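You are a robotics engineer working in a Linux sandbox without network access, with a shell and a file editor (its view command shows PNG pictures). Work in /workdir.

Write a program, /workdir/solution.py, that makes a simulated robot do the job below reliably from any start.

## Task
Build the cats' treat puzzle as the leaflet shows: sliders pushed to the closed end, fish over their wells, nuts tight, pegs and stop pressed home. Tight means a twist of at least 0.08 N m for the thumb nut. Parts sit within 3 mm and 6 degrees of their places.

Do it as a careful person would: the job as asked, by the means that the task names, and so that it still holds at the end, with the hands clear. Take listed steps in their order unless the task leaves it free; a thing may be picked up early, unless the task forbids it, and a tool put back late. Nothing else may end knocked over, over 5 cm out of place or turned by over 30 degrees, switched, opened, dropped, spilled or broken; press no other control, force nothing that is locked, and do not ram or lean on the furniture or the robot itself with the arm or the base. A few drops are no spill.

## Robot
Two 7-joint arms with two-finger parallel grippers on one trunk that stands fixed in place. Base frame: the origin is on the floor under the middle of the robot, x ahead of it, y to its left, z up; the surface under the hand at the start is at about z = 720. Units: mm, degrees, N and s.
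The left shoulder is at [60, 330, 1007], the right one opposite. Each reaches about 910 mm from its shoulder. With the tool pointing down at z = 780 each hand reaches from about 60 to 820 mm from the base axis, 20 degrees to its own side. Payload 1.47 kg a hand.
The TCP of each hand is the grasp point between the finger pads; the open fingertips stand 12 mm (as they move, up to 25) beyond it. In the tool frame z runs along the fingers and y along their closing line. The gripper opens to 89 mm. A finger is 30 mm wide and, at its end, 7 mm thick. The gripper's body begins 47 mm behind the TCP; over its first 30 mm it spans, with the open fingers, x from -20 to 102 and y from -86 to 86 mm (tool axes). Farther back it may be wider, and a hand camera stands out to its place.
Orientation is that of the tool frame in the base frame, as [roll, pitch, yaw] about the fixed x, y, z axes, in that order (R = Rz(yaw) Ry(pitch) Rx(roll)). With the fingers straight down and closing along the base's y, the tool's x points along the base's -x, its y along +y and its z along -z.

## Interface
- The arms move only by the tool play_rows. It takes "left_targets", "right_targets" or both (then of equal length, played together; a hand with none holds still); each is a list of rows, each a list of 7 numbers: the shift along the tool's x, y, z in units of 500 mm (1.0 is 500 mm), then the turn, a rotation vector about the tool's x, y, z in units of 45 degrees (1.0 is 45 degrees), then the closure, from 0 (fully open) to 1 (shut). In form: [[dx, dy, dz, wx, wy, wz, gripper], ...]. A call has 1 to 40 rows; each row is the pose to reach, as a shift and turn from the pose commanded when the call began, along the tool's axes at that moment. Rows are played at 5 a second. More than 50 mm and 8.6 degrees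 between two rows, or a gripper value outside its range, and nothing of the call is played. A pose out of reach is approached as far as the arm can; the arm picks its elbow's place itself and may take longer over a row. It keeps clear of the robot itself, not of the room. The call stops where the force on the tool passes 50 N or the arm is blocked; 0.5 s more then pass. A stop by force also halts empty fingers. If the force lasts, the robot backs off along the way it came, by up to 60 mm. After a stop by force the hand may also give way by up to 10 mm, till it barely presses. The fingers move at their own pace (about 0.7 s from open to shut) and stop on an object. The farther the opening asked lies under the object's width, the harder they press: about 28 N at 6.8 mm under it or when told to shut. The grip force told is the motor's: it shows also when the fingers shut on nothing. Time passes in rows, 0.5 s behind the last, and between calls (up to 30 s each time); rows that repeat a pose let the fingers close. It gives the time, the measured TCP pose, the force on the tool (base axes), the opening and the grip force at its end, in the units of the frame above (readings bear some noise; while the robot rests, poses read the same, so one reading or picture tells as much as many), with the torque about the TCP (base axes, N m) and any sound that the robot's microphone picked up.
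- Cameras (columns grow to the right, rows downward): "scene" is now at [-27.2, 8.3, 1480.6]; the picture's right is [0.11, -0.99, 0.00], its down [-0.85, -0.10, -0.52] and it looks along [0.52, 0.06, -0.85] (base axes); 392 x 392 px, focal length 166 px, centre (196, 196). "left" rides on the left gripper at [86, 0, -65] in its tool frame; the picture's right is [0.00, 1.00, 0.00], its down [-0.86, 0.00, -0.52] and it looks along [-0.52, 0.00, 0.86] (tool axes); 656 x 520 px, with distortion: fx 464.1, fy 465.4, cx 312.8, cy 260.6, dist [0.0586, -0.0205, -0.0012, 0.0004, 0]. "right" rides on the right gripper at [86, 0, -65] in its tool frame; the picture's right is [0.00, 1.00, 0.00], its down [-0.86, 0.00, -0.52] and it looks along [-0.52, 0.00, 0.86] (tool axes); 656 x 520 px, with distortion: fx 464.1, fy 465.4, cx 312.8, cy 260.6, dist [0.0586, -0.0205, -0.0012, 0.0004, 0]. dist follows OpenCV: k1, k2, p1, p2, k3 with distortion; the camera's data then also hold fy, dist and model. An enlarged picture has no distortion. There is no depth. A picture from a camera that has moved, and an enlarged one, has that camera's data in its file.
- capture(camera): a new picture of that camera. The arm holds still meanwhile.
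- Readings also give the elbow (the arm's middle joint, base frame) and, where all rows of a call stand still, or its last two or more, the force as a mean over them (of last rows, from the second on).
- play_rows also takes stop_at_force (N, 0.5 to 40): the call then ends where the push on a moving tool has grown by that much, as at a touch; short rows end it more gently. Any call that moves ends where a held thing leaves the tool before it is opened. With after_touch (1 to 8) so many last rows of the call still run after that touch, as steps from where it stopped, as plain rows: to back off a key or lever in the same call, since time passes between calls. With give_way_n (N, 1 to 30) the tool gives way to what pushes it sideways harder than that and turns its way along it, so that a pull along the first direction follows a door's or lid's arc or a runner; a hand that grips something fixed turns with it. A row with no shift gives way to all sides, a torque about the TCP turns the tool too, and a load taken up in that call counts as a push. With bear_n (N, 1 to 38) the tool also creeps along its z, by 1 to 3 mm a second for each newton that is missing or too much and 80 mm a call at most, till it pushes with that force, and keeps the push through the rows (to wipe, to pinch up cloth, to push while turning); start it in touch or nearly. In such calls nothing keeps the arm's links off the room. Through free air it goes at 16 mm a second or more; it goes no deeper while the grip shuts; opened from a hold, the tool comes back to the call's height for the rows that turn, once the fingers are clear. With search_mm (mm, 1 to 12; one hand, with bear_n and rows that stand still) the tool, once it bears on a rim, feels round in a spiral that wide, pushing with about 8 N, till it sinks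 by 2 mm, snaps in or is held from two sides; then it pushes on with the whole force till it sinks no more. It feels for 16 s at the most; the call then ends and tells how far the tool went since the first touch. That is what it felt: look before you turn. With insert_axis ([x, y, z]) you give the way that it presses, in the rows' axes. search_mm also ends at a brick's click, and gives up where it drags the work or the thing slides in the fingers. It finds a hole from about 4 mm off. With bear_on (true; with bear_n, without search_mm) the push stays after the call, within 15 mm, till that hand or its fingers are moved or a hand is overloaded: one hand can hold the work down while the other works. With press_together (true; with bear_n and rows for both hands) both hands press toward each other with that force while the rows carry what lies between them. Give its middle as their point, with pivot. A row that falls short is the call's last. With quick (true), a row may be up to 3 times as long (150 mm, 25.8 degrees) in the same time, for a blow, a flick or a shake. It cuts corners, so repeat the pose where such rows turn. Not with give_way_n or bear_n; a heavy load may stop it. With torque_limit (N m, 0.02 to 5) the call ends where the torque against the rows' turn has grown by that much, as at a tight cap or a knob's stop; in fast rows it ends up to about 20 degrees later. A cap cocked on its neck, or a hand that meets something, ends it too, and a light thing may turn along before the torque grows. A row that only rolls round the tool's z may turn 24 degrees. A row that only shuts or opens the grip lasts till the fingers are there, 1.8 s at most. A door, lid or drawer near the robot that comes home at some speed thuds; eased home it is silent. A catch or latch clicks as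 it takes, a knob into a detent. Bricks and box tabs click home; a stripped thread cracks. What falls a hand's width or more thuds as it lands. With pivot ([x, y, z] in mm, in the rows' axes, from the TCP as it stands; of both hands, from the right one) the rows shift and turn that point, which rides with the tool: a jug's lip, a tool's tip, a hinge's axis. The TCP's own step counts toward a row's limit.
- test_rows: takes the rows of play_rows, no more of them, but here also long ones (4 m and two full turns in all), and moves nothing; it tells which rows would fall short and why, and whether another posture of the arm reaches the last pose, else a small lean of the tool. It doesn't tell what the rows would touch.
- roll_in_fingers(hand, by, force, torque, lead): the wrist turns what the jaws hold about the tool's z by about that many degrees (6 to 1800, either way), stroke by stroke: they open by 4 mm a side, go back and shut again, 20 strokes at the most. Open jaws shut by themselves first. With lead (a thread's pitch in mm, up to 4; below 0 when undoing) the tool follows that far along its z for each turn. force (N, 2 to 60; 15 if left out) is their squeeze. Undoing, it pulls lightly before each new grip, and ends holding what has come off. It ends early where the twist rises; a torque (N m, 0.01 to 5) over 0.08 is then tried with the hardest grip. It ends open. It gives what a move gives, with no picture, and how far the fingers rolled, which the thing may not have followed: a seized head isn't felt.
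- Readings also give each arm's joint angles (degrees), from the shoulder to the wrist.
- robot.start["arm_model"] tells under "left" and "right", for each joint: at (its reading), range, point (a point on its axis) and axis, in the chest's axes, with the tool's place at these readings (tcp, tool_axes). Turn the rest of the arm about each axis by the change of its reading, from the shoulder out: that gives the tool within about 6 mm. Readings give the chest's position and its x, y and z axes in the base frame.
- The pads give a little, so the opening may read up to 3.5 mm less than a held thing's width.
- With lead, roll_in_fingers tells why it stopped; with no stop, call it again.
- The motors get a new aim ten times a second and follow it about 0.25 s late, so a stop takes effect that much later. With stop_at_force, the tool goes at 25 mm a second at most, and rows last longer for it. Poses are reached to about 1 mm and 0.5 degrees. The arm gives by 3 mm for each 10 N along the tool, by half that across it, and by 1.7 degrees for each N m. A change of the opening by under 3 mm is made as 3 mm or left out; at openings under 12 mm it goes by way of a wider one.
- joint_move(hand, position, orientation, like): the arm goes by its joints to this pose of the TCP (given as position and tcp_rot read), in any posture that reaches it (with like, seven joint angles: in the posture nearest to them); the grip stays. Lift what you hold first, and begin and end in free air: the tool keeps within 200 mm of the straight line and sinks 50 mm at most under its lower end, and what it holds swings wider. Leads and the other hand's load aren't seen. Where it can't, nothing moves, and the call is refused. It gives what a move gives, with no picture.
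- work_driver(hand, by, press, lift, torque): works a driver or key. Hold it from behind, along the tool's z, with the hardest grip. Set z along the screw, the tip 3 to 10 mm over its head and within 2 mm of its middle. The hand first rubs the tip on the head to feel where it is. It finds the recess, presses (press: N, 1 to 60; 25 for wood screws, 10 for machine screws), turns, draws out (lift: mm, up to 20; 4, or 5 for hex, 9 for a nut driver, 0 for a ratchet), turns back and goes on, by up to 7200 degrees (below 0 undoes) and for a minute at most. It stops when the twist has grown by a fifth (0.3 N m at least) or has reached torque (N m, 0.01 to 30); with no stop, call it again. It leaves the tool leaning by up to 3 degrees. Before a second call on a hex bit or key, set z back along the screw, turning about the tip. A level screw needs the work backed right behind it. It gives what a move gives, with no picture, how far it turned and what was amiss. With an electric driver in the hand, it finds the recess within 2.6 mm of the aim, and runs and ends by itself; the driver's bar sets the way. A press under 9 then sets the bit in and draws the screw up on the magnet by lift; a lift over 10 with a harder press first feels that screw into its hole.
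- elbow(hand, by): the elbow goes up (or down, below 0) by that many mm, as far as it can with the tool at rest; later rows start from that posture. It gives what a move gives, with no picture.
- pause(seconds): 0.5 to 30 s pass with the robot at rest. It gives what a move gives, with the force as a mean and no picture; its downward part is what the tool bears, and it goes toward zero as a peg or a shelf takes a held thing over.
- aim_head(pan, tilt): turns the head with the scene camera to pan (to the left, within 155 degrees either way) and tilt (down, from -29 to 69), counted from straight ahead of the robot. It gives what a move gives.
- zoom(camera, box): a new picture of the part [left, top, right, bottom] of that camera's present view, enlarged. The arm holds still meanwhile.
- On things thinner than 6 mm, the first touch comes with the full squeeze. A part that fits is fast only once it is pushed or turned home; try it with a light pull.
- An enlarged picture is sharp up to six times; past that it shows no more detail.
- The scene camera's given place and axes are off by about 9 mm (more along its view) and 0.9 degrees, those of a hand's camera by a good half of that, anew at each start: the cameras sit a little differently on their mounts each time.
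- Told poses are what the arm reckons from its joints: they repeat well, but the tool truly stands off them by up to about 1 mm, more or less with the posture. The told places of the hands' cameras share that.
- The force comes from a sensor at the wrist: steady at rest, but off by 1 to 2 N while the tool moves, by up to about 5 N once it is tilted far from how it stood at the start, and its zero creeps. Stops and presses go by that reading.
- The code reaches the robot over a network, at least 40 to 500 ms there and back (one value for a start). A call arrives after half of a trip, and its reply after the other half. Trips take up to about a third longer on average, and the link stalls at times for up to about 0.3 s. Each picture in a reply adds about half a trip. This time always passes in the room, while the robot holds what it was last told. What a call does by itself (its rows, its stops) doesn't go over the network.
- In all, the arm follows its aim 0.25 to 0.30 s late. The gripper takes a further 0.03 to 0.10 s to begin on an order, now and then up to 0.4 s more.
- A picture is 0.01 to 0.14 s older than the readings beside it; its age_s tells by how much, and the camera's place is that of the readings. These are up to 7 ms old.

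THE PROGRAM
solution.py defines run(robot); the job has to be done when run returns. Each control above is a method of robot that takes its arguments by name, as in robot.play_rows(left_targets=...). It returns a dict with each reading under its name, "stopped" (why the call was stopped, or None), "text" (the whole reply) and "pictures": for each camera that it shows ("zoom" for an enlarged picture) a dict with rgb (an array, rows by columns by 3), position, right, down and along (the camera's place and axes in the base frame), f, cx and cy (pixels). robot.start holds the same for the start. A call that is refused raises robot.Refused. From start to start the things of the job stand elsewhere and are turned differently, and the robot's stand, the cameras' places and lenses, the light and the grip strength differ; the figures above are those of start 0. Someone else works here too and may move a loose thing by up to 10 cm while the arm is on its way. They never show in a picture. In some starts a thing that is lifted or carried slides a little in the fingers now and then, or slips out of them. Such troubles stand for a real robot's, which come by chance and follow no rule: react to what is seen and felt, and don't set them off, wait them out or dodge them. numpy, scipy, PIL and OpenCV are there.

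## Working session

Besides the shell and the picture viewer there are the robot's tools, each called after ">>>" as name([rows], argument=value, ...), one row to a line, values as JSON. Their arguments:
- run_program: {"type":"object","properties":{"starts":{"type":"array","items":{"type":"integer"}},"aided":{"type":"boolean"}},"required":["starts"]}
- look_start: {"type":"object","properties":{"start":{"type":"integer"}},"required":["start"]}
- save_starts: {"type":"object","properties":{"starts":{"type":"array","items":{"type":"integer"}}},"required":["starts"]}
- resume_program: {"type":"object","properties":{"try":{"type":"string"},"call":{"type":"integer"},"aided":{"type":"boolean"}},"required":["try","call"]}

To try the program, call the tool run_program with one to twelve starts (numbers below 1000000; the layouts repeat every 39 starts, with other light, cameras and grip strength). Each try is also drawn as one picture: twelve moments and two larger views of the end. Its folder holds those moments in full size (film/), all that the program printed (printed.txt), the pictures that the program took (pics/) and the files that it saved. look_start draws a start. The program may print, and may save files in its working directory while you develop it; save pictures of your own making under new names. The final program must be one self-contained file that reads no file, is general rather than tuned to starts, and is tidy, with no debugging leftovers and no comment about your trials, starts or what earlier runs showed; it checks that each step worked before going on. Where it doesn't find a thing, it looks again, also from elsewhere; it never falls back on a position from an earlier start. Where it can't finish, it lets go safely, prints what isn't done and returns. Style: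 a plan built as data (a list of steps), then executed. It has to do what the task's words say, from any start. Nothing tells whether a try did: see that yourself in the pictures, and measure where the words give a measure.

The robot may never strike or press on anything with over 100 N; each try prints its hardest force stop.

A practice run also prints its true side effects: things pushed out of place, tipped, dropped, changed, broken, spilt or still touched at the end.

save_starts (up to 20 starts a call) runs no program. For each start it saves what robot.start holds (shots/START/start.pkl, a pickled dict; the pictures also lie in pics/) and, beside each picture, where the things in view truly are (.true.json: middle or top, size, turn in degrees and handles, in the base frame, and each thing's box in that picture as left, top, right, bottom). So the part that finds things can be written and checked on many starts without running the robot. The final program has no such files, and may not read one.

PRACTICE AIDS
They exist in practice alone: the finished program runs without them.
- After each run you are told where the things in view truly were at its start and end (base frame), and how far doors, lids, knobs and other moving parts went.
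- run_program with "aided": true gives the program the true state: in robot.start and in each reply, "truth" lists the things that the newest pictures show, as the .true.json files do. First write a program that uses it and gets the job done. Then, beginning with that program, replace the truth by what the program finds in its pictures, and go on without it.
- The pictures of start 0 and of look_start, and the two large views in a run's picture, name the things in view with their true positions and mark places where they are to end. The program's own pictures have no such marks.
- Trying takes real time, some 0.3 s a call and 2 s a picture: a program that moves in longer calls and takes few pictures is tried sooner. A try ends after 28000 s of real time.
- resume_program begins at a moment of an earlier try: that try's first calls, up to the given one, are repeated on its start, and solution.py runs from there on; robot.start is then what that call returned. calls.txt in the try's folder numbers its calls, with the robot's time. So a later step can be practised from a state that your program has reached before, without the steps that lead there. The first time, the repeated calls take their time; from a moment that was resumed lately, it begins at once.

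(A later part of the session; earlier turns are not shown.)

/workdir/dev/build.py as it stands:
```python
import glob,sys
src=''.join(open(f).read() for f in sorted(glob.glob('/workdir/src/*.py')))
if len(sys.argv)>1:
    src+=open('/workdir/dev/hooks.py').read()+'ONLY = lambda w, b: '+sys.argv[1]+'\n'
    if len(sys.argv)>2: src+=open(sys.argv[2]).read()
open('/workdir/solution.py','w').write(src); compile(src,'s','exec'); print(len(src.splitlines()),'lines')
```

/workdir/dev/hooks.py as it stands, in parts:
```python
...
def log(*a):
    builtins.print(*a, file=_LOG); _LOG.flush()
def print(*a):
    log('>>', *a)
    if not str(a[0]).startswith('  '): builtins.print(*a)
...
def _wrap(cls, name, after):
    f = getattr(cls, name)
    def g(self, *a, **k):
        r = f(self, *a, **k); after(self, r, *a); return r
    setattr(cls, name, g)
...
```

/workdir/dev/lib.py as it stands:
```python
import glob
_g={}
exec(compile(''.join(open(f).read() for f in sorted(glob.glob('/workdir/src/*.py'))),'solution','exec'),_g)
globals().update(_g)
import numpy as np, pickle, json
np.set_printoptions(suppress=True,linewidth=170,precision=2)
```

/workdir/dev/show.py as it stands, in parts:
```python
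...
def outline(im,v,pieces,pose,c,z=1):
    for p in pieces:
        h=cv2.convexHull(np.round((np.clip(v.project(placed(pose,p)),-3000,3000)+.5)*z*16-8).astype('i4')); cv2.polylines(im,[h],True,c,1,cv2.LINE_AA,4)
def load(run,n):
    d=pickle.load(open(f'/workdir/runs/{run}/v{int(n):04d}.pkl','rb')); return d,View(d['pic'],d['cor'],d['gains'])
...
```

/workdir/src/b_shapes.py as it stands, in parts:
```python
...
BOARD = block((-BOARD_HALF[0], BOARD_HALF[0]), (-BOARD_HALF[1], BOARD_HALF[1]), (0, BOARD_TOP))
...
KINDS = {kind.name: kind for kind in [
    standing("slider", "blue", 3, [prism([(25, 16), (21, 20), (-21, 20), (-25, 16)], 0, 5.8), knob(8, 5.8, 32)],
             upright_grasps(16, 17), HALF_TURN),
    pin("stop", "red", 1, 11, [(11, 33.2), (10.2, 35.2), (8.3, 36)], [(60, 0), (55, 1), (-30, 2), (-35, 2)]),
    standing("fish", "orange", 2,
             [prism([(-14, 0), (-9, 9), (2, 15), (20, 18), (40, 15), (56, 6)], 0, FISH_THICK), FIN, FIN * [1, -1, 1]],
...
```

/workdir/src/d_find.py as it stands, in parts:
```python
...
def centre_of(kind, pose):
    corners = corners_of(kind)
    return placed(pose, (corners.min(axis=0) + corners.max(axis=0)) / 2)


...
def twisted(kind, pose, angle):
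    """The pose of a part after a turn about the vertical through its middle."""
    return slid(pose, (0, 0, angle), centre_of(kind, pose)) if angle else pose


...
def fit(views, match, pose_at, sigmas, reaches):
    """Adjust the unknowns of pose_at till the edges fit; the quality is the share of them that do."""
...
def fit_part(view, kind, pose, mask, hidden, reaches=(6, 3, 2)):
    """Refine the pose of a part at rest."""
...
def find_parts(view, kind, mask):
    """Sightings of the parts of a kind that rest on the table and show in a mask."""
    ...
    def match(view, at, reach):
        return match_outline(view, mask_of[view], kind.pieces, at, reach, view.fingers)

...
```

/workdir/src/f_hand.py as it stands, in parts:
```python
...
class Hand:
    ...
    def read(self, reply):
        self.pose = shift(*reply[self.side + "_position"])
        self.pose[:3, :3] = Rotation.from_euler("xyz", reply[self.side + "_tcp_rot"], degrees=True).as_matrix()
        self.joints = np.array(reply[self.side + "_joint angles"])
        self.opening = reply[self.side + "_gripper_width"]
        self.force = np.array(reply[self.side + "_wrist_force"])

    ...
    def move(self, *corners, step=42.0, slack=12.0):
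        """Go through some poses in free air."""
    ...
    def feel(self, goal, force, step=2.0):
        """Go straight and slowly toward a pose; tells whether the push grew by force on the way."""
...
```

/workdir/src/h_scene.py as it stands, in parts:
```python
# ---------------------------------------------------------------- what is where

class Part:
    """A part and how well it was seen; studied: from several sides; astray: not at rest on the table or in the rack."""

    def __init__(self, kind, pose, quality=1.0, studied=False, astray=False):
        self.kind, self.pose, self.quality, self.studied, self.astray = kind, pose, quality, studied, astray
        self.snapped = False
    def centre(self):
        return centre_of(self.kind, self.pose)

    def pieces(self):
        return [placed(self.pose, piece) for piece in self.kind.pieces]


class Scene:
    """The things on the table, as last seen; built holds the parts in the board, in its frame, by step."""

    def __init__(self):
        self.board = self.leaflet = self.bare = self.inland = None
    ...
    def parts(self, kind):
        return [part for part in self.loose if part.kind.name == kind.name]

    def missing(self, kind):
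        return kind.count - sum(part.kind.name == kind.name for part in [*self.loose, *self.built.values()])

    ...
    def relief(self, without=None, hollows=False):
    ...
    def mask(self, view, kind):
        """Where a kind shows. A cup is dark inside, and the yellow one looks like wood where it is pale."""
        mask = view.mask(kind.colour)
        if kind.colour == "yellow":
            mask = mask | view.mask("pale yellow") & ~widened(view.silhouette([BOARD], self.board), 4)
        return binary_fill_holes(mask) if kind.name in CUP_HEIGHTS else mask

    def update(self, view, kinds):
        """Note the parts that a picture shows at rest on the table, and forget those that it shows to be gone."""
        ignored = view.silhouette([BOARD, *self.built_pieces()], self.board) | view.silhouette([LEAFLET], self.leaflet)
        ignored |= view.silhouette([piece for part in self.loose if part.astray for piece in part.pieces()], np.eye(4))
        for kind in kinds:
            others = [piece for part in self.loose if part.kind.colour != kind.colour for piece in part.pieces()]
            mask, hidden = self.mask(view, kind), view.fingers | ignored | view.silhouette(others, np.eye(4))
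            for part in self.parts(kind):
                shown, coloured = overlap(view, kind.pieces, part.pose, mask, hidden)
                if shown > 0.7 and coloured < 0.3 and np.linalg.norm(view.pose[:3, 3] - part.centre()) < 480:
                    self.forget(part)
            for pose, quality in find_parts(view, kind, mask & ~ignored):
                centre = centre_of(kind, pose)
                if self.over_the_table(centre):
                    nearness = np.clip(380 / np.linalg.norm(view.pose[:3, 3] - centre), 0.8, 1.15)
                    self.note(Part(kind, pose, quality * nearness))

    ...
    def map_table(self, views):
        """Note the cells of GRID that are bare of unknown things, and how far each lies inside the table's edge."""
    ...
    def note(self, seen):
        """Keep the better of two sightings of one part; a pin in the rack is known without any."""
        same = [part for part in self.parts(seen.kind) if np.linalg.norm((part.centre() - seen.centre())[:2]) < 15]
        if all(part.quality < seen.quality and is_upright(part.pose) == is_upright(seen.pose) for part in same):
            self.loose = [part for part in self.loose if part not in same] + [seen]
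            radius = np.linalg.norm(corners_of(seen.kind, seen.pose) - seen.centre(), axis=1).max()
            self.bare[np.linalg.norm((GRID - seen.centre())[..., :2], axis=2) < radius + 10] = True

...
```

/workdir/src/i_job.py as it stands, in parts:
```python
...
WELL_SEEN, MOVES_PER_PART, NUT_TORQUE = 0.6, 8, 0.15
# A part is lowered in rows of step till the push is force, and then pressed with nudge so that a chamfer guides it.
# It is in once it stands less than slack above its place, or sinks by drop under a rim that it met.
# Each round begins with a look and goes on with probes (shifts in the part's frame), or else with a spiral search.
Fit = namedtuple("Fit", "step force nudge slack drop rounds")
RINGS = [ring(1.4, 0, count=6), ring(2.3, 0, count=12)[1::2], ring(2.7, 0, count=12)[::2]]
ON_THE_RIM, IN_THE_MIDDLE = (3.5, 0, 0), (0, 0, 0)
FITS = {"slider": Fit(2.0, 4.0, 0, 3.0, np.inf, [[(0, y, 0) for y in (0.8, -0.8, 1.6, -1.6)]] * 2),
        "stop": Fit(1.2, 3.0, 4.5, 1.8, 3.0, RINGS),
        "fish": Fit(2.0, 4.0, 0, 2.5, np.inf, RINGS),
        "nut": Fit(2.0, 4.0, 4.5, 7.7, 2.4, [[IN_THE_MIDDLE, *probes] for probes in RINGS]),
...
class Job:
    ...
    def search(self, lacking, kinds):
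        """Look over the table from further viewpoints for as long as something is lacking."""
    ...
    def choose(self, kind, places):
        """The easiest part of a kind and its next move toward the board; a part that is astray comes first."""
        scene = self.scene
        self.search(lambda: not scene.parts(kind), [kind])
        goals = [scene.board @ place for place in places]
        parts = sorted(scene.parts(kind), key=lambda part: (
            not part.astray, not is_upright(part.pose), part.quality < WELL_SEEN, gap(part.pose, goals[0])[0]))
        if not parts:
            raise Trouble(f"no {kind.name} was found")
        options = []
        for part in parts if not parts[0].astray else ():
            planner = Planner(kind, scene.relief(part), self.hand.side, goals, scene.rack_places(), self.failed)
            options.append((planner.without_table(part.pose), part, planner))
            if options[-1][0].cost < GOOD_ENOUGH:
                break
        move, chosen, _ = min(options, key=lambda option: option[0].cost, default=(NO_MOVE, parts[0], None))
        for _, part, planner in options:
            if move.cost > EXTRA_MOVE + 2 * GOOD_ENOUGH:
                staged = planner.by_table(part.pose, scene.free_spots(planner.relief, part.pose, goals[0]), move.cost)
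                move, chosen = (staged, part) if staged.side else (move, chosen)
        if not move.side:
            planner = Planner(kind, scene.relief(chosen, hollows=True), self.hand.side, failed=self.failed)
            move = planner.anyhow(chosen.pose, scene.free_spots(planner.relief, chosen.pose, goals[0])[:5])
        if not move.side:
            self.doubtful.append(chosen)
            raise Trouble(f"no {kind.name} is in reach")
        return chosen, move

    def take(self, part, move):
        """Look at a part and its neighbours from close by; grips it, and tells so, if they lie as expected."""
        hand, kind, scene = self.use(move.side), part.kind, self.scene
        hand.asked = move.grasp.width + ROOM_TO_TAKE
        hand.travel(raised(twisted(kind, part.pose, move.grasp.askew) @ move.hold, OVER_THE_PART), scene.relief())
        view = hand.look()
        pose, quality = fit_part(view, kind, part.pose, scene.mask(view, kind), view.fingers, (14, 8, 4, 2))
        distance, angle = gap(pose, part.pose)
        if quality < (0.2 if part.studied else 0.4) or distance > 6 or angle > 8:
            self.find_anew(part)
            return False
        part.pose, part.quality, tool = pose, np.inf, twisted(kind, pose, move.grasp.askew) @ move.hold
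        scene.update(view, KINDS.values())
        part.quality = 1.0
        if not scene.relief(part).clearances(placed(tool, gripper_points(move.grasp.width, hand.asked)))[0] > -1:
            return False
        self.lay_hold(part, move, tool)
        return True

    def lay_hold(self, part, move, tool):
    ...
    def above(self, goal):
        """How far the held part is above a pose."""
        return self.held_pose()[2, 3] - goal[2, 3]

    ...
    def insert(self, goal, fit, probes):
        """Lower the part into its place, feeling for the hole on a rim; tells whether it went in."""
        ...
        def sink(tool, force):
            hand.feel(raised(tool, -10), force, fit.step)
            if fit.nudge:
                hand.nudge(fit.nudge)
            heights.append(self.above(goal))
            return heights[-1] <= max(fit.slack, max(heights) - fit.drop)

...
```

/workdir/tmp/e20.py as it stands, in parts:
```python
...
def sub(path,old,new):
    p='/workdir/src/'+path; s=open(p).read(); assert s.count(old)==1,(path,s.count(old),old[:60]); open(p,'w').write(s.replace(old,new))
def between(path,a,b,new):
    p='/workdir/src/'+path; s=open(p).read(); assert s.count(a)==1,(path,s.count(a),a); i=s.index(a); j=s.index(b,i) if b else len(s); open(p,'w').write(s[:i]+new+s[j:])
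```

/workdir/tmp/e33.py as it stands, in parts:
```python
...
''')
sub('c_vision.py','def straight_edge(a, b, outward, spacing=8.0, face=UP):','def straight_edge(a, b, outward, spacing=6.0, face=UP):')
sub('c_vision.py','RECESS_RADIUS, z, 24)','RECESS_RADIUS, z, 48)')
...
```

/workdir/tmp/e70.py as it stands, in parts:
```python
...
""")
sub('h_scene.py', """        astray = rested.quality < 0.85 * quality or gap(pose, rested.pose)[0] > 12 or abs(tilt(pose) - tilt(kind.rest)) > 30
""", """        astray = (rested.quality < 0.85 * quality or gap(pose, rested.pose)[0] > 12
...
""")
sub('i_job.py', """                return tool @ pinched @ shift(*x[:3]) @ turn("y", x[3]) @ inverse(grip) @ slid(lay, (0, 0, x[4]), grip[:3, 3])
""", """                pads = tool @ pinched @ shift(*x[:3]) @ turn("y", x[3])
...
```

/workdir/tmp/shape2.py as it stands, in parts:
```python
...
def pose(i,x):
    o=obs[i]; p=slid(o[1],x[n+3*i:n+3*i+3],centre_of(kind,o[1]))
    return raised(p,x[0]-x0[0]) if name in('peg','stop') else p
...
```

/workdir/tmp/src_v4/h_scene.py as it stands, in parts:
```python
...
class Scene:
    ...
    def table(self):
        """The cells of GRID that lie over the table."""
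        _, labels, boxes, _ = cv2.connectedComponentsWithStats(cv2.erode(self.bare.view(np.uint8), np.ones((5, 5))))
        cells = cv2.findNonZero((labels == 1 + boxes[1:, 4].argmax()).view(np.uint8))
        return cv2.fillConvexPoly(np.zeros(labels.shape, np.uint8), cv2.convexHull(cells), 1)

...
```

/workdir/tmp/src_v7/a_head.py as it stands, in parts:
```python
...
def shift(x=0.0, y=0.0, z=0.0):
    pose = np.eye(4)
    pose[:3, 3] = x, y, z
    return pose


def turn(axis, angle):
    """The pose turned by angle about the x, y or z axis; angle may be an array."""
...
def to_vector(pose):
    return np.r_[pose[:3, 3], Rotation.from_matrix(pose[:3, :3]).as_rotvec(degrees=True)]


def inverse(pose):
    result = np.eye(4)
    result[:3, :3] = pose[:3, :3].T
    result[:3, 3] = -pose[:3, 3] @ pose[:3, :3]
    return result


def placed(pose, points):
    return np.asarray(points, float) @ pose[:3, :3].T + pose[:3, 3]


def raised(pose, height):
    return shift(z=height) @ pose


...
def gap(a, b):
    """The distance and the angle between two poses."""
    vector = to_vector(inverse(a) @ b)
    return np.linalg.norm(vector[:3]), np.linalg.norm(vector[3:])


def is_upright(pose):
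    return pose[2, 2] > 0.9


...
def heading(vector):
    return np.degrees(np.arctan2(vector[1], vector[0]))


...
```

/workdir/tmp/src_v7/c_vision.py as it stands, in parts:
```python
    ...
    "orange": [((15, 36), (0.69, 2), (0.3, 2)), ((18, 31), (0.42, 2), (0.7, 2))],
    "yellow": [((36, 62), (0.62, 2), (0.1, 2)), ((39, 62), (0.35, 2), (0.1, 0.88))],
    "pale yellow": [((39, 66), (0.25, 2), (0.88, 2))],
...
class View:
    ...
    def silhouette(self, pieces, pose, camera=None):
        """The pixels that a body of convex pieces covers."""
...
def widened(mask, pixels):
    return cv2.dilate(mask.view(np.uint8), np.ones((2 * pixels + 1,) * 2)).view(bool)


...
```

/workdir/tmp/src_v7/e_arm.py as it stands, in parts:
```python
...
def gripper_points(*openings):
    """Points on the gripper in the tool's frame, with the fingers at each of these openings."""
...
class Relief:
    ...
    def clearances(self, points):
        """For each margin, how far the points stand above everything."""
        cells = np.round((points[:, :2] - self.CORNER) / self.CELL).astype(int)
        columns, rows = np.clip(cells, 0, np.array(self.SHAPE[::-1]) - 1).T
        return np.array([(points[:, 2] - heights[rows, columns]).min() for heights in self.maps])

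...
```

```bash
cd /workdir/tmp && cat > e71.py <<'EOF'
from e20 import sub, between
sub('c_vision.py', '''    "yellow": [((36''', '''    "dim orange": [((10, 25), (0.5, 2), (0.04, 2))],
    "yellow": [((36''')
sub('h_scene.py', '''        """Where a kind shows. A cup is dark inside, and the yellow one looks like wood where it is pale."""
        mask = view.mask(kind.colour)
''', '''        """Where a kind shows. A cup is dark inside, pale yellow looks like wood, and dim orange like brown."""
        mask = view.mask(kind.colour)
        if kind.colour == "orange":
            mask = mask | view.mask("dim orange") & widened(mask, 9)
''')
sub('h_scene.py', '''        return [placed(self.pose, piece) for piece in self.kind.pieces]
''', '''        return [placed(self.pose, piece) for piece in self.kind.pieces]

    def clashes(self, other):
        """Whether two sightings claim the same piece of the table."""
        outlines = [cv2.convexHull(np.vstack(part.pieces())[:, :2].astype(np.float32)) for part in (self, other)]
        return cv2.intersectConvexConvex(*outlines)[0] > 0.2 * min(map(cv2.contourArea, outlines))
''')
sub('h_scene.py', '''        same = [part for part in self.parts(seen.kind) if np.linalg.norm((part.centre() - seen.centre())[:2]) < 15]
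''', '''        same = [part for part in self.parts(seen.kind) if part.clashes(seen)]
''')
EOF
python e71.py; cd ..; cat > tmp/t52.py <<'EOF'
import sys; sys.path.insert(0,'/workdir/dev')
from lib import *
from show import load
import glob,re
K=KINDS['fish']; S=Scene(); rows=[]
for run in sorted(glob.glob('/workdir/runs/0*')):
    r=run.split('/')[-1]
    if int(r[:3])<14: continue
    try: L=open(run+'/log.txt').read().split('\n')
    except: continue
    done=set()
    for i,l in enumerate(L):
        if l.startswith(' choose fish'):
            for j in range(i+1,min(i+14,len(L))):
                m=re.match(r'   #(\d+) capture',L[j])
                if m and L[j+1].startswith('  seen') and j not in done:
                    done.add(j)
                    d,v=load(r,m.group(1))
                    fs=[(k,p,q) for k,p,q in d['loose'] if k=='fish']
                    k,p,q=min(fs,key=lambda t:np.linalg.norm((t[1]@shift(20))[:2,3]-d['tool'][:2,3]))
                    a=fit_part(v,K,p,v.mask('orange'),v.fingers,(14,8,4,2)); b=fit_part(v,K,p,S.mask(v,K),v.fingers,(14,8,4,2))
                    print(r,m.group(1),'old %.2f new %.2f'%(a.quality,b.quality),to_vector(inverse(a.pose)@b.pose)[[0,1,5]])
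                    break
EOF
OPENBLAS_NUM_THREADS=1 python tmp/t52.py
```

```text
014_start11 87 old 0.62 new 0.86 [-0.11 -0.   -0.02]
014_start11 110 old 0.68 new 0.86 [ 0.19  0.01 -0.04]
014_start22 74 old 0.53 new 0.84 [ 0.11 -0.04  0.06]
014_start22 97 old 0.37 new 0.82 [ 1.14 -0.01  0.12]
014_start3 82 old 0.58 new 0.84 [-0.08  0.03 -0.06]
014_start3 102 old 0.58 new 0.85 [-0.11  0.02 -0.03]
016_start44 188 old 0.61 new 0.83 [-0.26  0.02 -0.03]
016_start44 210 old 0.78 new 0.93 [-0.02 -0.05  0.05]
016_start46 158 old 0.57 new 0.84 [-0.21  0.08 -0.11]
016_start46 186 old 0.53 new 0.84 [ 1.86  0.39 -1.23]
017_start48 188 old 0.46 new 0.81 [ 1.14 -0.13  0.33]
017_start48 206 old 0.54 new 0.84 [ 1.51  0.26 -0.87]
017_start52 206 old 0.61 new 0.87 [ 0.39  0.09 -0.2 ]
017_start52 234 old 0.54 new 0.83 [-0.09 -0.02  0.03]
017_start84 176 old 0.53 new 0.84 [ 0.35  0.06 -0.21]
017_start84 194 old 0.62 new 0.80 [ 0.01 -0.01 -0.03]
020_start4 44 old 0.37 new 0.82 [ 1.5  -0.    0.04]
020_start4 56 old 0.39 new 0.83 [ 1.56 -0.03  0.07]
020_start4 74 old 0.46 new 0.85 [ 1.49  0.42 -1.08]
020_start4 95 old 0.50 new 0.89 [ 2.18  0.43 -0.74]
024_start53 159 old 0.41 new 0.82 [ 2.02  0.45 -1.21]
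024_start53 207 old 0.32 new 0.90 [ 1.76  0.11 -0.39]
024_start54 171 old 0.52 new 0.89 [ 0.4  -0.03  0.01]
024_start54 203 old 0.51 new 0.86 [ 0.02 -0.02  0.01]
024_start55 170 old 0.63 new 0.83 [-0.14 -0.    0.  ]
024_start55 215 old 0.40 new 0.88 [ 1.34  0.19 -0.74]
024_start55 237 old 0.39 new 0.84 [ 1.26 -0.22  0.73]
```

```bash
cd /workdir && for r in runs/01[4-7]* runs/020* runs/024*; do awk -v r=$r '/^== /{w=$0} w~/fish/ && /held q/{s=1; printf "\n%s %s %s ::", r, substr(w,4,6), substr($0,1,60); next} s&&/stop_at_force/{match($0,/p\[[^]]*\] f\[[^]]*\]/); x=substr($0,RSTART,RLENGTH); gsub(/ /,"",x); sub(/p\[[^,]*,[^,]*,/,"",x); printf " %s", x} s&&/inserted/{printf " %s", $0; s=0}' $r/log.txt; done | sed -e 's/  */ /g' | cut -c6-260
```

```text
016_start44 fish 1 held q0.84/0.84 [ 0.4 0.1 -0.7 0. -0.3 -0.8] true-est :: 793.0]f[-0.4,-0.5,0.0] 774.9]f[-0.1,0.2,0.4] inserted True above -0.4 off [-0.2 -0.7]
016_start44 fish 2 held q0.90/0.90 [0.2 0.3 0. 0. 0.3 0.1] true-est :: 779.4]f[0.0,0.1,0.1] inserted True above -0.3 off [ 0.3 -0.2]
016_start46 fish 1 held q0.85/0.85 [-0.2 -0.4 -0.5 0. -0.3 -0.4] true-est :: 793.6]f[-0.2,-0.3,-0.2] 792.7]f[-0.1,0.0,-0.5] 793.6]f[-0.2,0.1,-0.2] 793.8]f[-0.1,-0.2,-0.1] 793.8]f[-0.5,-0.7,0.1] 792.8]f[-0.2,-0.2,-0.2] 775.1]f[0.1,0.2,0.4] inserted True ab
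016_start46 fish 2 held q0.87/0.87 [ 1.9 -0.5 -0.5 -0. 0.4 -1.3] true-est :: 774.6]f[0.3,0.3,0.3] inserted True above -0.4 off [0.2 0.2]
017_start48 fish 1 held q0.87/0.87 [-0.9 0.9 -0.2 0. 0.5 0.6] true-est :: 776.2]f[0.0,-0.2,0.4] inserted True above -0.2 off [ 0.4 -0.2]
017_start48 fish 2 held q0.83/0.83 [ 1.8 0.9 0.1 -0. 0.4 -0.5] true-est :: 775.4]f[-0.5,-0.1,0.1] inserted True above 0.1 off [0.4 0.5]
017_start52 fish 1 held q0.91/0.91 [ 0.5 1. -0.4 -0. 0.3 -0.8] true-est :: 776.0]f[0.5,0.0,0.5] inserted True above -0.5 off [0. 0.]
017_start52 fish 2 held q0.74/0.74 [ 1.8 -0.6 0.7 0. 0.1 0.3] true-est :: 793.9]f[0.0,-0.1,-0.1] 793.3]f[0.0,-0.5,-0.1] 774.7]f[-0.1,-0.3,1.0] inserted True above 0.7 off [-0.9 0.5]
017_start84 fish 1 held q0.85/0.85 [-0.2 0.3 0.2 -0. 0.4 -0.3] true-est :: 774.7]f[-0.1,-0.4,0.3] inserted True above 0.2 off [ 0. -0.2]
017_start84 fish 2 held q0.78/0.78 [ 0.6 -1.3 0.1 0. 0.1 0.5] true-est :: 797.2]f[0.4,-0.5,0.0] 787.8]f[1.4,-0.3,-0.5] 787.5]f[1.0,-1.3,0.5] 789.1]f[0.2,-3.1,-0.3] 794.8]f[0.3,-1.6,-0.6] 798.8]f[0.0,-0.2,-0.2] 797.0]f[0.2,-0.1,0.0] 778.5]f[0.6,0.2,0.6] in
020_start4 fish 1 held q0.87/0.87 [ 2.1 1.1 -0.7 -0. 0.4 -0.1] true-est [ :: 774.9]f[-0.3,0.0,0.2] inserted True above -0.9 off [-0.2 -0.1]
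020_start4 fish 2 held q0.82/0.82 [ 1.6 0.4 0.2 -0. 0.5 -1.5] true-est [ :: 774.5]f[-0.3,0.0,0.5] inserted True above 0.4 off [ 0.2 -0.4]
024_start53 fish 1 held q0.88/0.88 [ 2.1 -0.2 -0. -0. 0.6 -0.8] true-est :: 783.4]f[0.0,0.4,-0.2] 782.0]f[-0.8,3.2,0.4] 784.0]f[-2.7,2.8,1.0] 789.6]f[-1.3,0.5,0.4] 792.4]f[-0.1,0.1,0.3] 774.9]f[0.2,0.4,0.9] inserted True above -0.3 off [-0.6 0.7]
024_start54 fish 1 held q0.86/0.86 [ 0.3 -0.2 0.4 -0. 0.4 -0.1] true-est :: 775.7]f[0.3,0.3,1.6] inserted True above 0.0 off [-0.4 -0.1]
024_start54 fish 2 held q0.85/0.85 [ 0.5 -1.2 -0.2 -0. -0.2 0.3] true-est :: 784.7]f[0.2,-0.2,0.0] 775.7]f[-0.4,0.0,0.4] inserted True above -0.5 off [-0.2 -1.1]
024_start55 fish 1 held q0.88/0.88 [ 0.2 -0.5 -0.3 0. -0.4 -0.1] true-est :: 793.7]f[0.1,0.3,0.5] 793.0]f[0.4,0.1,0.4] 793.8]f[0.2,0.0,0.1] 793.2]f[0.2,-0.2,0.3] 793.3]f[0.3,0.0,0.3] 791.9]f[0.5,-0.2,0.4] 774.9]f[-0.2,-0.1,1.7] inserted True above -0.3 of
024_start55 fish 2 held q0.83/0.83 [ 1.2 -0. 0. 0. 0.3 0.8] true-est ::
024_start55 fish 2 held q0.82/0.82 [-0.4 -0.1 0.2 0. 0. 0. ] true-est :: 787.7]f[0.0,0.1,0.5] 788.3]f[-0.2,-0.6,0.5] 788.4]f[0.1,-0.5,0.4] 788.0]f[0.5,-0.4,0.3] 775.4]f[0.5,-0.4,0.9] inserted True above 0.0 off [-0.1 1.3]
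```

```bash
cd /workdir/tmp && cat > e72.py <<'EOF'
from e20 import sub, between
between('i_job.py', '# A part is lowered in rows of step', 'RINGS = ', '''# A part is lowered in rows of step till the push is force, and then pressed with nudge so that a chamfer guides it.
# It is in once it stands less than slack above its place, or sinks by drop under a rim that it met.
# Each round begins with a look and goes on with probes (shifts in the part's frame), or else with a spiral search.
# Less than threaded above its place it has slipped past the rim, and is only lowered further.
Fit = namedtuple("Fit", "step force nudge slack drop rounds threaded", defaults=[0])
''')
sub('i_job.py', '''"fish": Fit(2.0, 4.0, 0, 2.5, np.inf, RINGS),''', '''"fish": Fit(2.0, 4.0, 0, 2.5, np.inf, RINGS, threaded=16.0),''')
sub('i_job.py', '''            hand.feel(raised(tool, -10), force, fit.step)
            if fit.nudge:
''', '''            hand.feel(raised(tool, -10), force, fit.step)
            if fit.slack < self.above(goal) < fit.threaded:
                hand.feel(raised(tool, -10), 1.5 * force, fit.step)
            if fit.nudge:
''')
sub('i_job.py', '''            self.doubtful.append(chosen)
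''', '''            self.doubtful += [part for part in scene.loose if np.linalg.norm(part.centre() - chosen.centre()) < 70]
''')
EOF
python e72.py; cd ..; cat > tmp/t53.py <<'EOF'
import sys,glob; sys.path.insert(0,'/workdir/dev')
from show import *
for run in sys.argv[1:]:
    fs=sorted(glob.glob(f'/workdir/runs/{run}/v*.pkl')); L=[]
    for f in fs:
        d,v=load(run,f[-8:-4]); L.append((d,v))
        if 'fetch' in d['caller'] or 'take' in d['caller']: break
    d=L[-1][0]; L=L[:-1]; views=[v for _,v in L]
    for i in (0,1,2): views[i].pose=views[i].told@L[3][0]['cor']; views[i+5].pose=views[i+5].told@L[8][0]['cor']
    s=Scene(); s.board=d['board']; s.leaflet=d['leaflet']; s.map_table(views[:10])
    for v in views: s.update(v,KINDS.values())
    print(run,len(views),{k.name:s.missing(k) for k in KINDS.values() if s.missing(k)},[(p.centre()[:2].round().tolist(),round(heading(p.pose[:,0])),round(float(p.quality),2)) for p in s.parts(KINDS['fish'])],'low',[(p.kind.name,round(float(p.quality),2)) for p in s.loose if p.quality<0.6])
EOF
OPENBLAS_NUM_THREADS=1 python tmp/t53.py 024_start53 024_start54 024_start55 017_start48 017_start52 017_start84 016_start44 016_start45 016_start46
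```

```text
024_start53 10 {} [([404.0, -269.0], -97, 0.7), ([303.0, -201.0], 113, 0.55)] low [('slider', 0.51), ('nut', 0.54), ('peg', 0.4), ('fish', 0.55)]
024_start54 11 {} [([359.0, -356.0], 176, 0.68), ([451.0, -219.0], -74, 0.72)] low [('peg', 0.45)]
024_start55 10 {} [([433.0, -363.0], -103, 0.76), ([315.0, -333.0], -84, 0.56)] low [('nut', 0.58), ('nut', 0.56), ('peg', 0.57), ('fish', 0.56)]
017_start48 10 {} [([499.0, -361.0], -117, 0.75), ([405.0, -323.0], -24, 0.73)] low [('nut', 0.52)]
017_start52 11 {} [([455.0, -358.0], 64, 0.74), ([392.0, -252.0], -167, 0.61)] low []
017_start84 10 {} [([440.0, -359.0], -102, 0.74), ([306.0, -332.0], -98, 0.49)] low [('nut', 0.54), ('nut', 0.58), ('fish', 0.49)]
016_start44 10 {} [([393.0, -516.0], 46, 0.7), ([347.0, -400.0], -85, 0.68)] low []
016_start45 10 {} [([443.0, -360.0], -102, 0.76), ([309.0, -333.0], -98, 0.48)] low [('nut', 0.52), ('nut', 0.59), ('fish', 0.48)]
016_start46 10 {} [([375.0, -101.0], 135, 0.72), ([542.0, -366.0], -83, 0.7)] low [('nut', 0.56), ('nut', 0.46)]
```

```bash
cd /workdir && cat > tmp/t54.py <<'EOF'
import sys,glob; sys.path.insert(0,'/workdir/dev')
from show import *
run=sys.argv[1]; K=KINDS['fish']
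fs=sorted(glob.glob(f'/workdir/runs/{run}/v*.pkl')); L=[load(run,f[-8:-4]) for f in fs[:11]]
d=L[-1][0]; L=L[:-1]; views=[v for _,v in L]
for i in (0,1,2): views[i].pose=views[i].told@L[3][0]['cor']; views[i+5].pose=views[i+5].told@L[8][0]['cor']
s=Scene(); s.board=d['board']; ims=[]
for i,v in enumerate(views):
    m=s.mask(v,K)&~v.silhouette([BOARD],s.board)
    F=find_parts(v,K,m)
    print(i,[(centre_of(K,p)[:2].round().tolist(),round(heading(p[:,0])),round(float(q),2)) for p,q in F])
    for p,q in F:
        if centre_of(K,p)[0]<350:
            im=v.rgb.clip(0,255).astype('u1'); outline(im,v,K.pieces,p,(255,0,255)); ims.append(im)
cv2.imwrite('/workdir/tmp/s1.png',np.hstack(ims[:2])[...,::-1])
EOF
OPENBLAS_NUM_THREADS=1 python tmp/t54.py 024_start53
```

```text
0 []
1 []
2 []
3 []
4 []
5 []
6 []
7 []
8 []
9 [([404.0, -269.0], -97, 0.81), ([303.0, -201.0], 113, 0.69)]
```

View /workdir/tmp/s1.png

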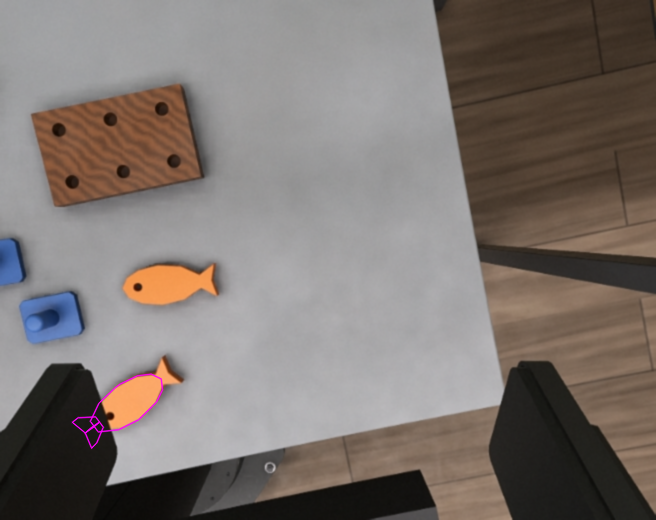

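```bash
cd /workdir/tmp && cat > e73.py <<'EOF'
from e20 import sub, between
between('i_job.py', '        part.pose, part.quality, tool = pose, np.inf,', '        self.lay_hold(part, move, tool)\n        return True', '''        part.pose, part.quality = pose, NEAR_BONUS * quality + 0.15
        scene.update(view, KINDS.values())
        part.quality, tool = 1.0, twisted(kind, pose, move.grasp.askew) @ move.hold
        fingers = placed(tool, gripper_points(move.grasp.width, hand.asked))
        if part not in scene.loose or scene.relief(part).clearances(fingers)[0] < -1:
            return False
''')
sub('h_scene.py', '''0.8, 1.15)''', '''0.8, NEAR_BONUS)''')
sub('h_scene.py', '''# ---------------------------------------------------------------- what is where

''', '''# ---------------------------------------------------------------- what is where

# By how much a sighting from close by counts for more.
NEAR_BONUS = 1.15


''')
EOF
python e73.py; cd ..; sed -n '/    def take/,/    def lay_hold/p' src/i_job.py; cat > tmp/t55.py <<'EOF'
import sys; sys.path.insert(0,'/workdir/dev')
from lib import *
from show import load
import glob,re,collections
S=Scene(); out=collections.defaultdict(list)
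for run in sorted(glob.glob('/workdir/runs/0*')):
    r=run.split('/')[-1]
    if int(r[:3]) not in (16,17,24): continue
    L=open(run+'/log.txt').read().split('\n'); name=None
    for i,l in enumerate(L):
        m=re.match(r' choose (.*?) \[(.*?)\]',l)
        if m: name=m.group(1); c=np.array(m.group(2).split(),float)
        if l.startswith('  seen'):
            n=re.match(r'   #(\d+) capture',L[i-1]).group(1); d,v=load(r,n); K=KINDS[name]; S.board=d['board']
            k,p,q=min([t for t in d['loose'] if t[0]==name],key=lambda t:np.linalg.norm(centre_of(K,t[1])-c))
            mask=S.mask(v,K); a=fit_part(v,K,p,mask,v.fingers,(14,8,4,2))
            part=Part(K,a.pose)
            riv=[(round(float(q),2),round(gap(pp,a.pose)[1])) for pp,q in find_parts(v,K,mask&~v.silhouette([BOARD],S.board)) if Part(K,pp).clashes(part) and is_upright(pp)==is_upright(a.pose)]
            txt=''
            if name in('fish','peg','stop') and (name=='fish' or not is_upright(p)):
                rp=a.pose@shift(42)@turn('z',180) if name=='fish' else twisted(K,a.pose,180)
                b=fit_part(v,K,rp,mask,v.fingers,(14,8,4,2)); txt='rev %.2f d%.0f'%(b.quality,gap(b.pose,rp)[0]); out[name+' rev'].append((round(float(b.quality),2),max([x[0] for x in riv],default=0)))
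            out[name].append(round(max([x[0] for x in riv],default=0)-float(a.quality),2))
for k,v in out.items(): print(k,sorted(v)[-14:])
EOF
OPENBLAS_NUM_THREADS=1 python tmp/t55.py
```

```text
    def take(self, part, move):
        """Look at a part and its neighbours from close by; grips it, and tells so, if they lie as expected."""
        hand, kind, scene = self.use(move.side), part.kind, self.scene
        hand.asked = move.grasp.width + ROOM_TO_TAKE
        hand.travel(raised(twisted(kind, part.pose, move.grasp.askew) @ move.hold, OVER_THE_PART), scene.relief())
        view = hand.look()
        pose, quality = fit_part(view, kind, part.pose, scene.mask(view, kind), view.fingers, (14, 8, 4, 2))
        distance, angle = gap(pose, part.pose)
        if quality < (0.2 if part.studied else 0.4) or distance > 6 or angle > 8:
            self.find_anew(part)
            return False
        part.pose, part.quality = pose, NEAR_BONUS * quality + 0.15
        scene.update(view, KINDS.values())
        part.quality, tool = 1.0, twisted(kind, pose, move.grasp.askew) @ move.hold
        fingers = placed(tool, gripper_points(move.grasp.width, hand.asked))
        if part not in scene.loose or scene.relief(part).clearances(fingers)[0] < -1:
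            return False
        self.lay_hold(part, move, tool)
        return True

    def lay_hold(self, part, move, tool):
slider [0.0, 0.0, -0.0, 0.0, 0.0, -0.0, -0.0, 0.0, 0.0, 0.01, 0.01, 0.01, 0.04, 0.04]
stop rev [(0.38, 0.8), (0.54, 0.82), (0.57, 0.82), (0.57, 0.82), (0.69, 0.8), (0.7, 0.38), (0.76, 0.82), (0.78, 0.71), (0.81, 0.61), (0.82, 0.42), (0.83, 0.52), (0.85, 0.46), (0.89, 0.46), (0.9, 0.45)]
stop [-0.46, -0.45, -0.45, -0.44, -0.38, -0.38, -0.32, -0.22, -0.11, -0.0, -0.0, -0.0, -0.0, 0.01]
fish rev [(0.31, 0.82), (0.31, 0.83), (0.32, 0.86), (0.35, 0.83), (0.35, 0.91), (0.36, 0.88), (0.38, 0.9), (0.39, 0.87), (0.39, 0.89), (0.4, 0.83), (0.41, 0.86), (0.42, 0.85), (0.42, 0.93), (0.43, 0.85)]
fish [0.0, -0.0, 0.0, 0.0, 0.0, -0.0, 0.01, 0.01, 0.01, 0.01, 0.02, 0.02, 0.03, 0.04]
nut [-0.0, 0.0, -0.0, -0.0, 0.0, 0.0, 0.0, -0.0, 0.0, 0.0, 0.0, -0.0, 0.0, 0.0]
peg rev [(0.59, 0.82), (0.59, 0.83), (0.59, 0.89), (0.59, 0.89), (0.59, 0.9), (0.59, 0.9), (0.6, 0.88), (0.6, 0.91), (0.61, 0.87), (0.62, 0.81), (0.62, 0.91), (0.62, 0.91), (0.63, 0.87), (0.64, 0.36)]
peg [0.01, 0.01, 0.01, 0.01, 0.01, 0.01, 0.01, 0.01, 0.01, 0.02, 0.02, 0.02, 0.03, 0.05]
teal cup [-0.14, -0.0, 0.0, -0.0, 0.0, 0.0, 0.0]
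yellow cup [-0.07, 0.0, -0.0, 0.0, -0.0, -0.0, -0.0]
pink cup [-0.02, -0.01, -0.01, -0.01, 0.0, -0.0, -0.0, 0.0]
lid [-0.01, -0.01, -0.0, -0.0, -0.0, 0.0, 0.0, -0.0, 0.0, 0.01, 0.01, 0.02, 0.02, 0.02]
```

```bash
cd /workdir && cat > tmp/x_survey.py <<'EOF'
def _dump(j, r):
    s = j.scene
    pickle.dump(dict(board=s.board, leaflet=s.leaflet, bare=s.bare, inland=s.inland, loose=[(p.kind.name, p.pose, p.quality, p.studied, p.astray) for p in s.loose]), open('scene.pkl', 'wb'))
_wrap(Job, 'survey', _dump)
EOF
python dev/build.py False tmp/x_survey.py
```

```text
2266 lines
```

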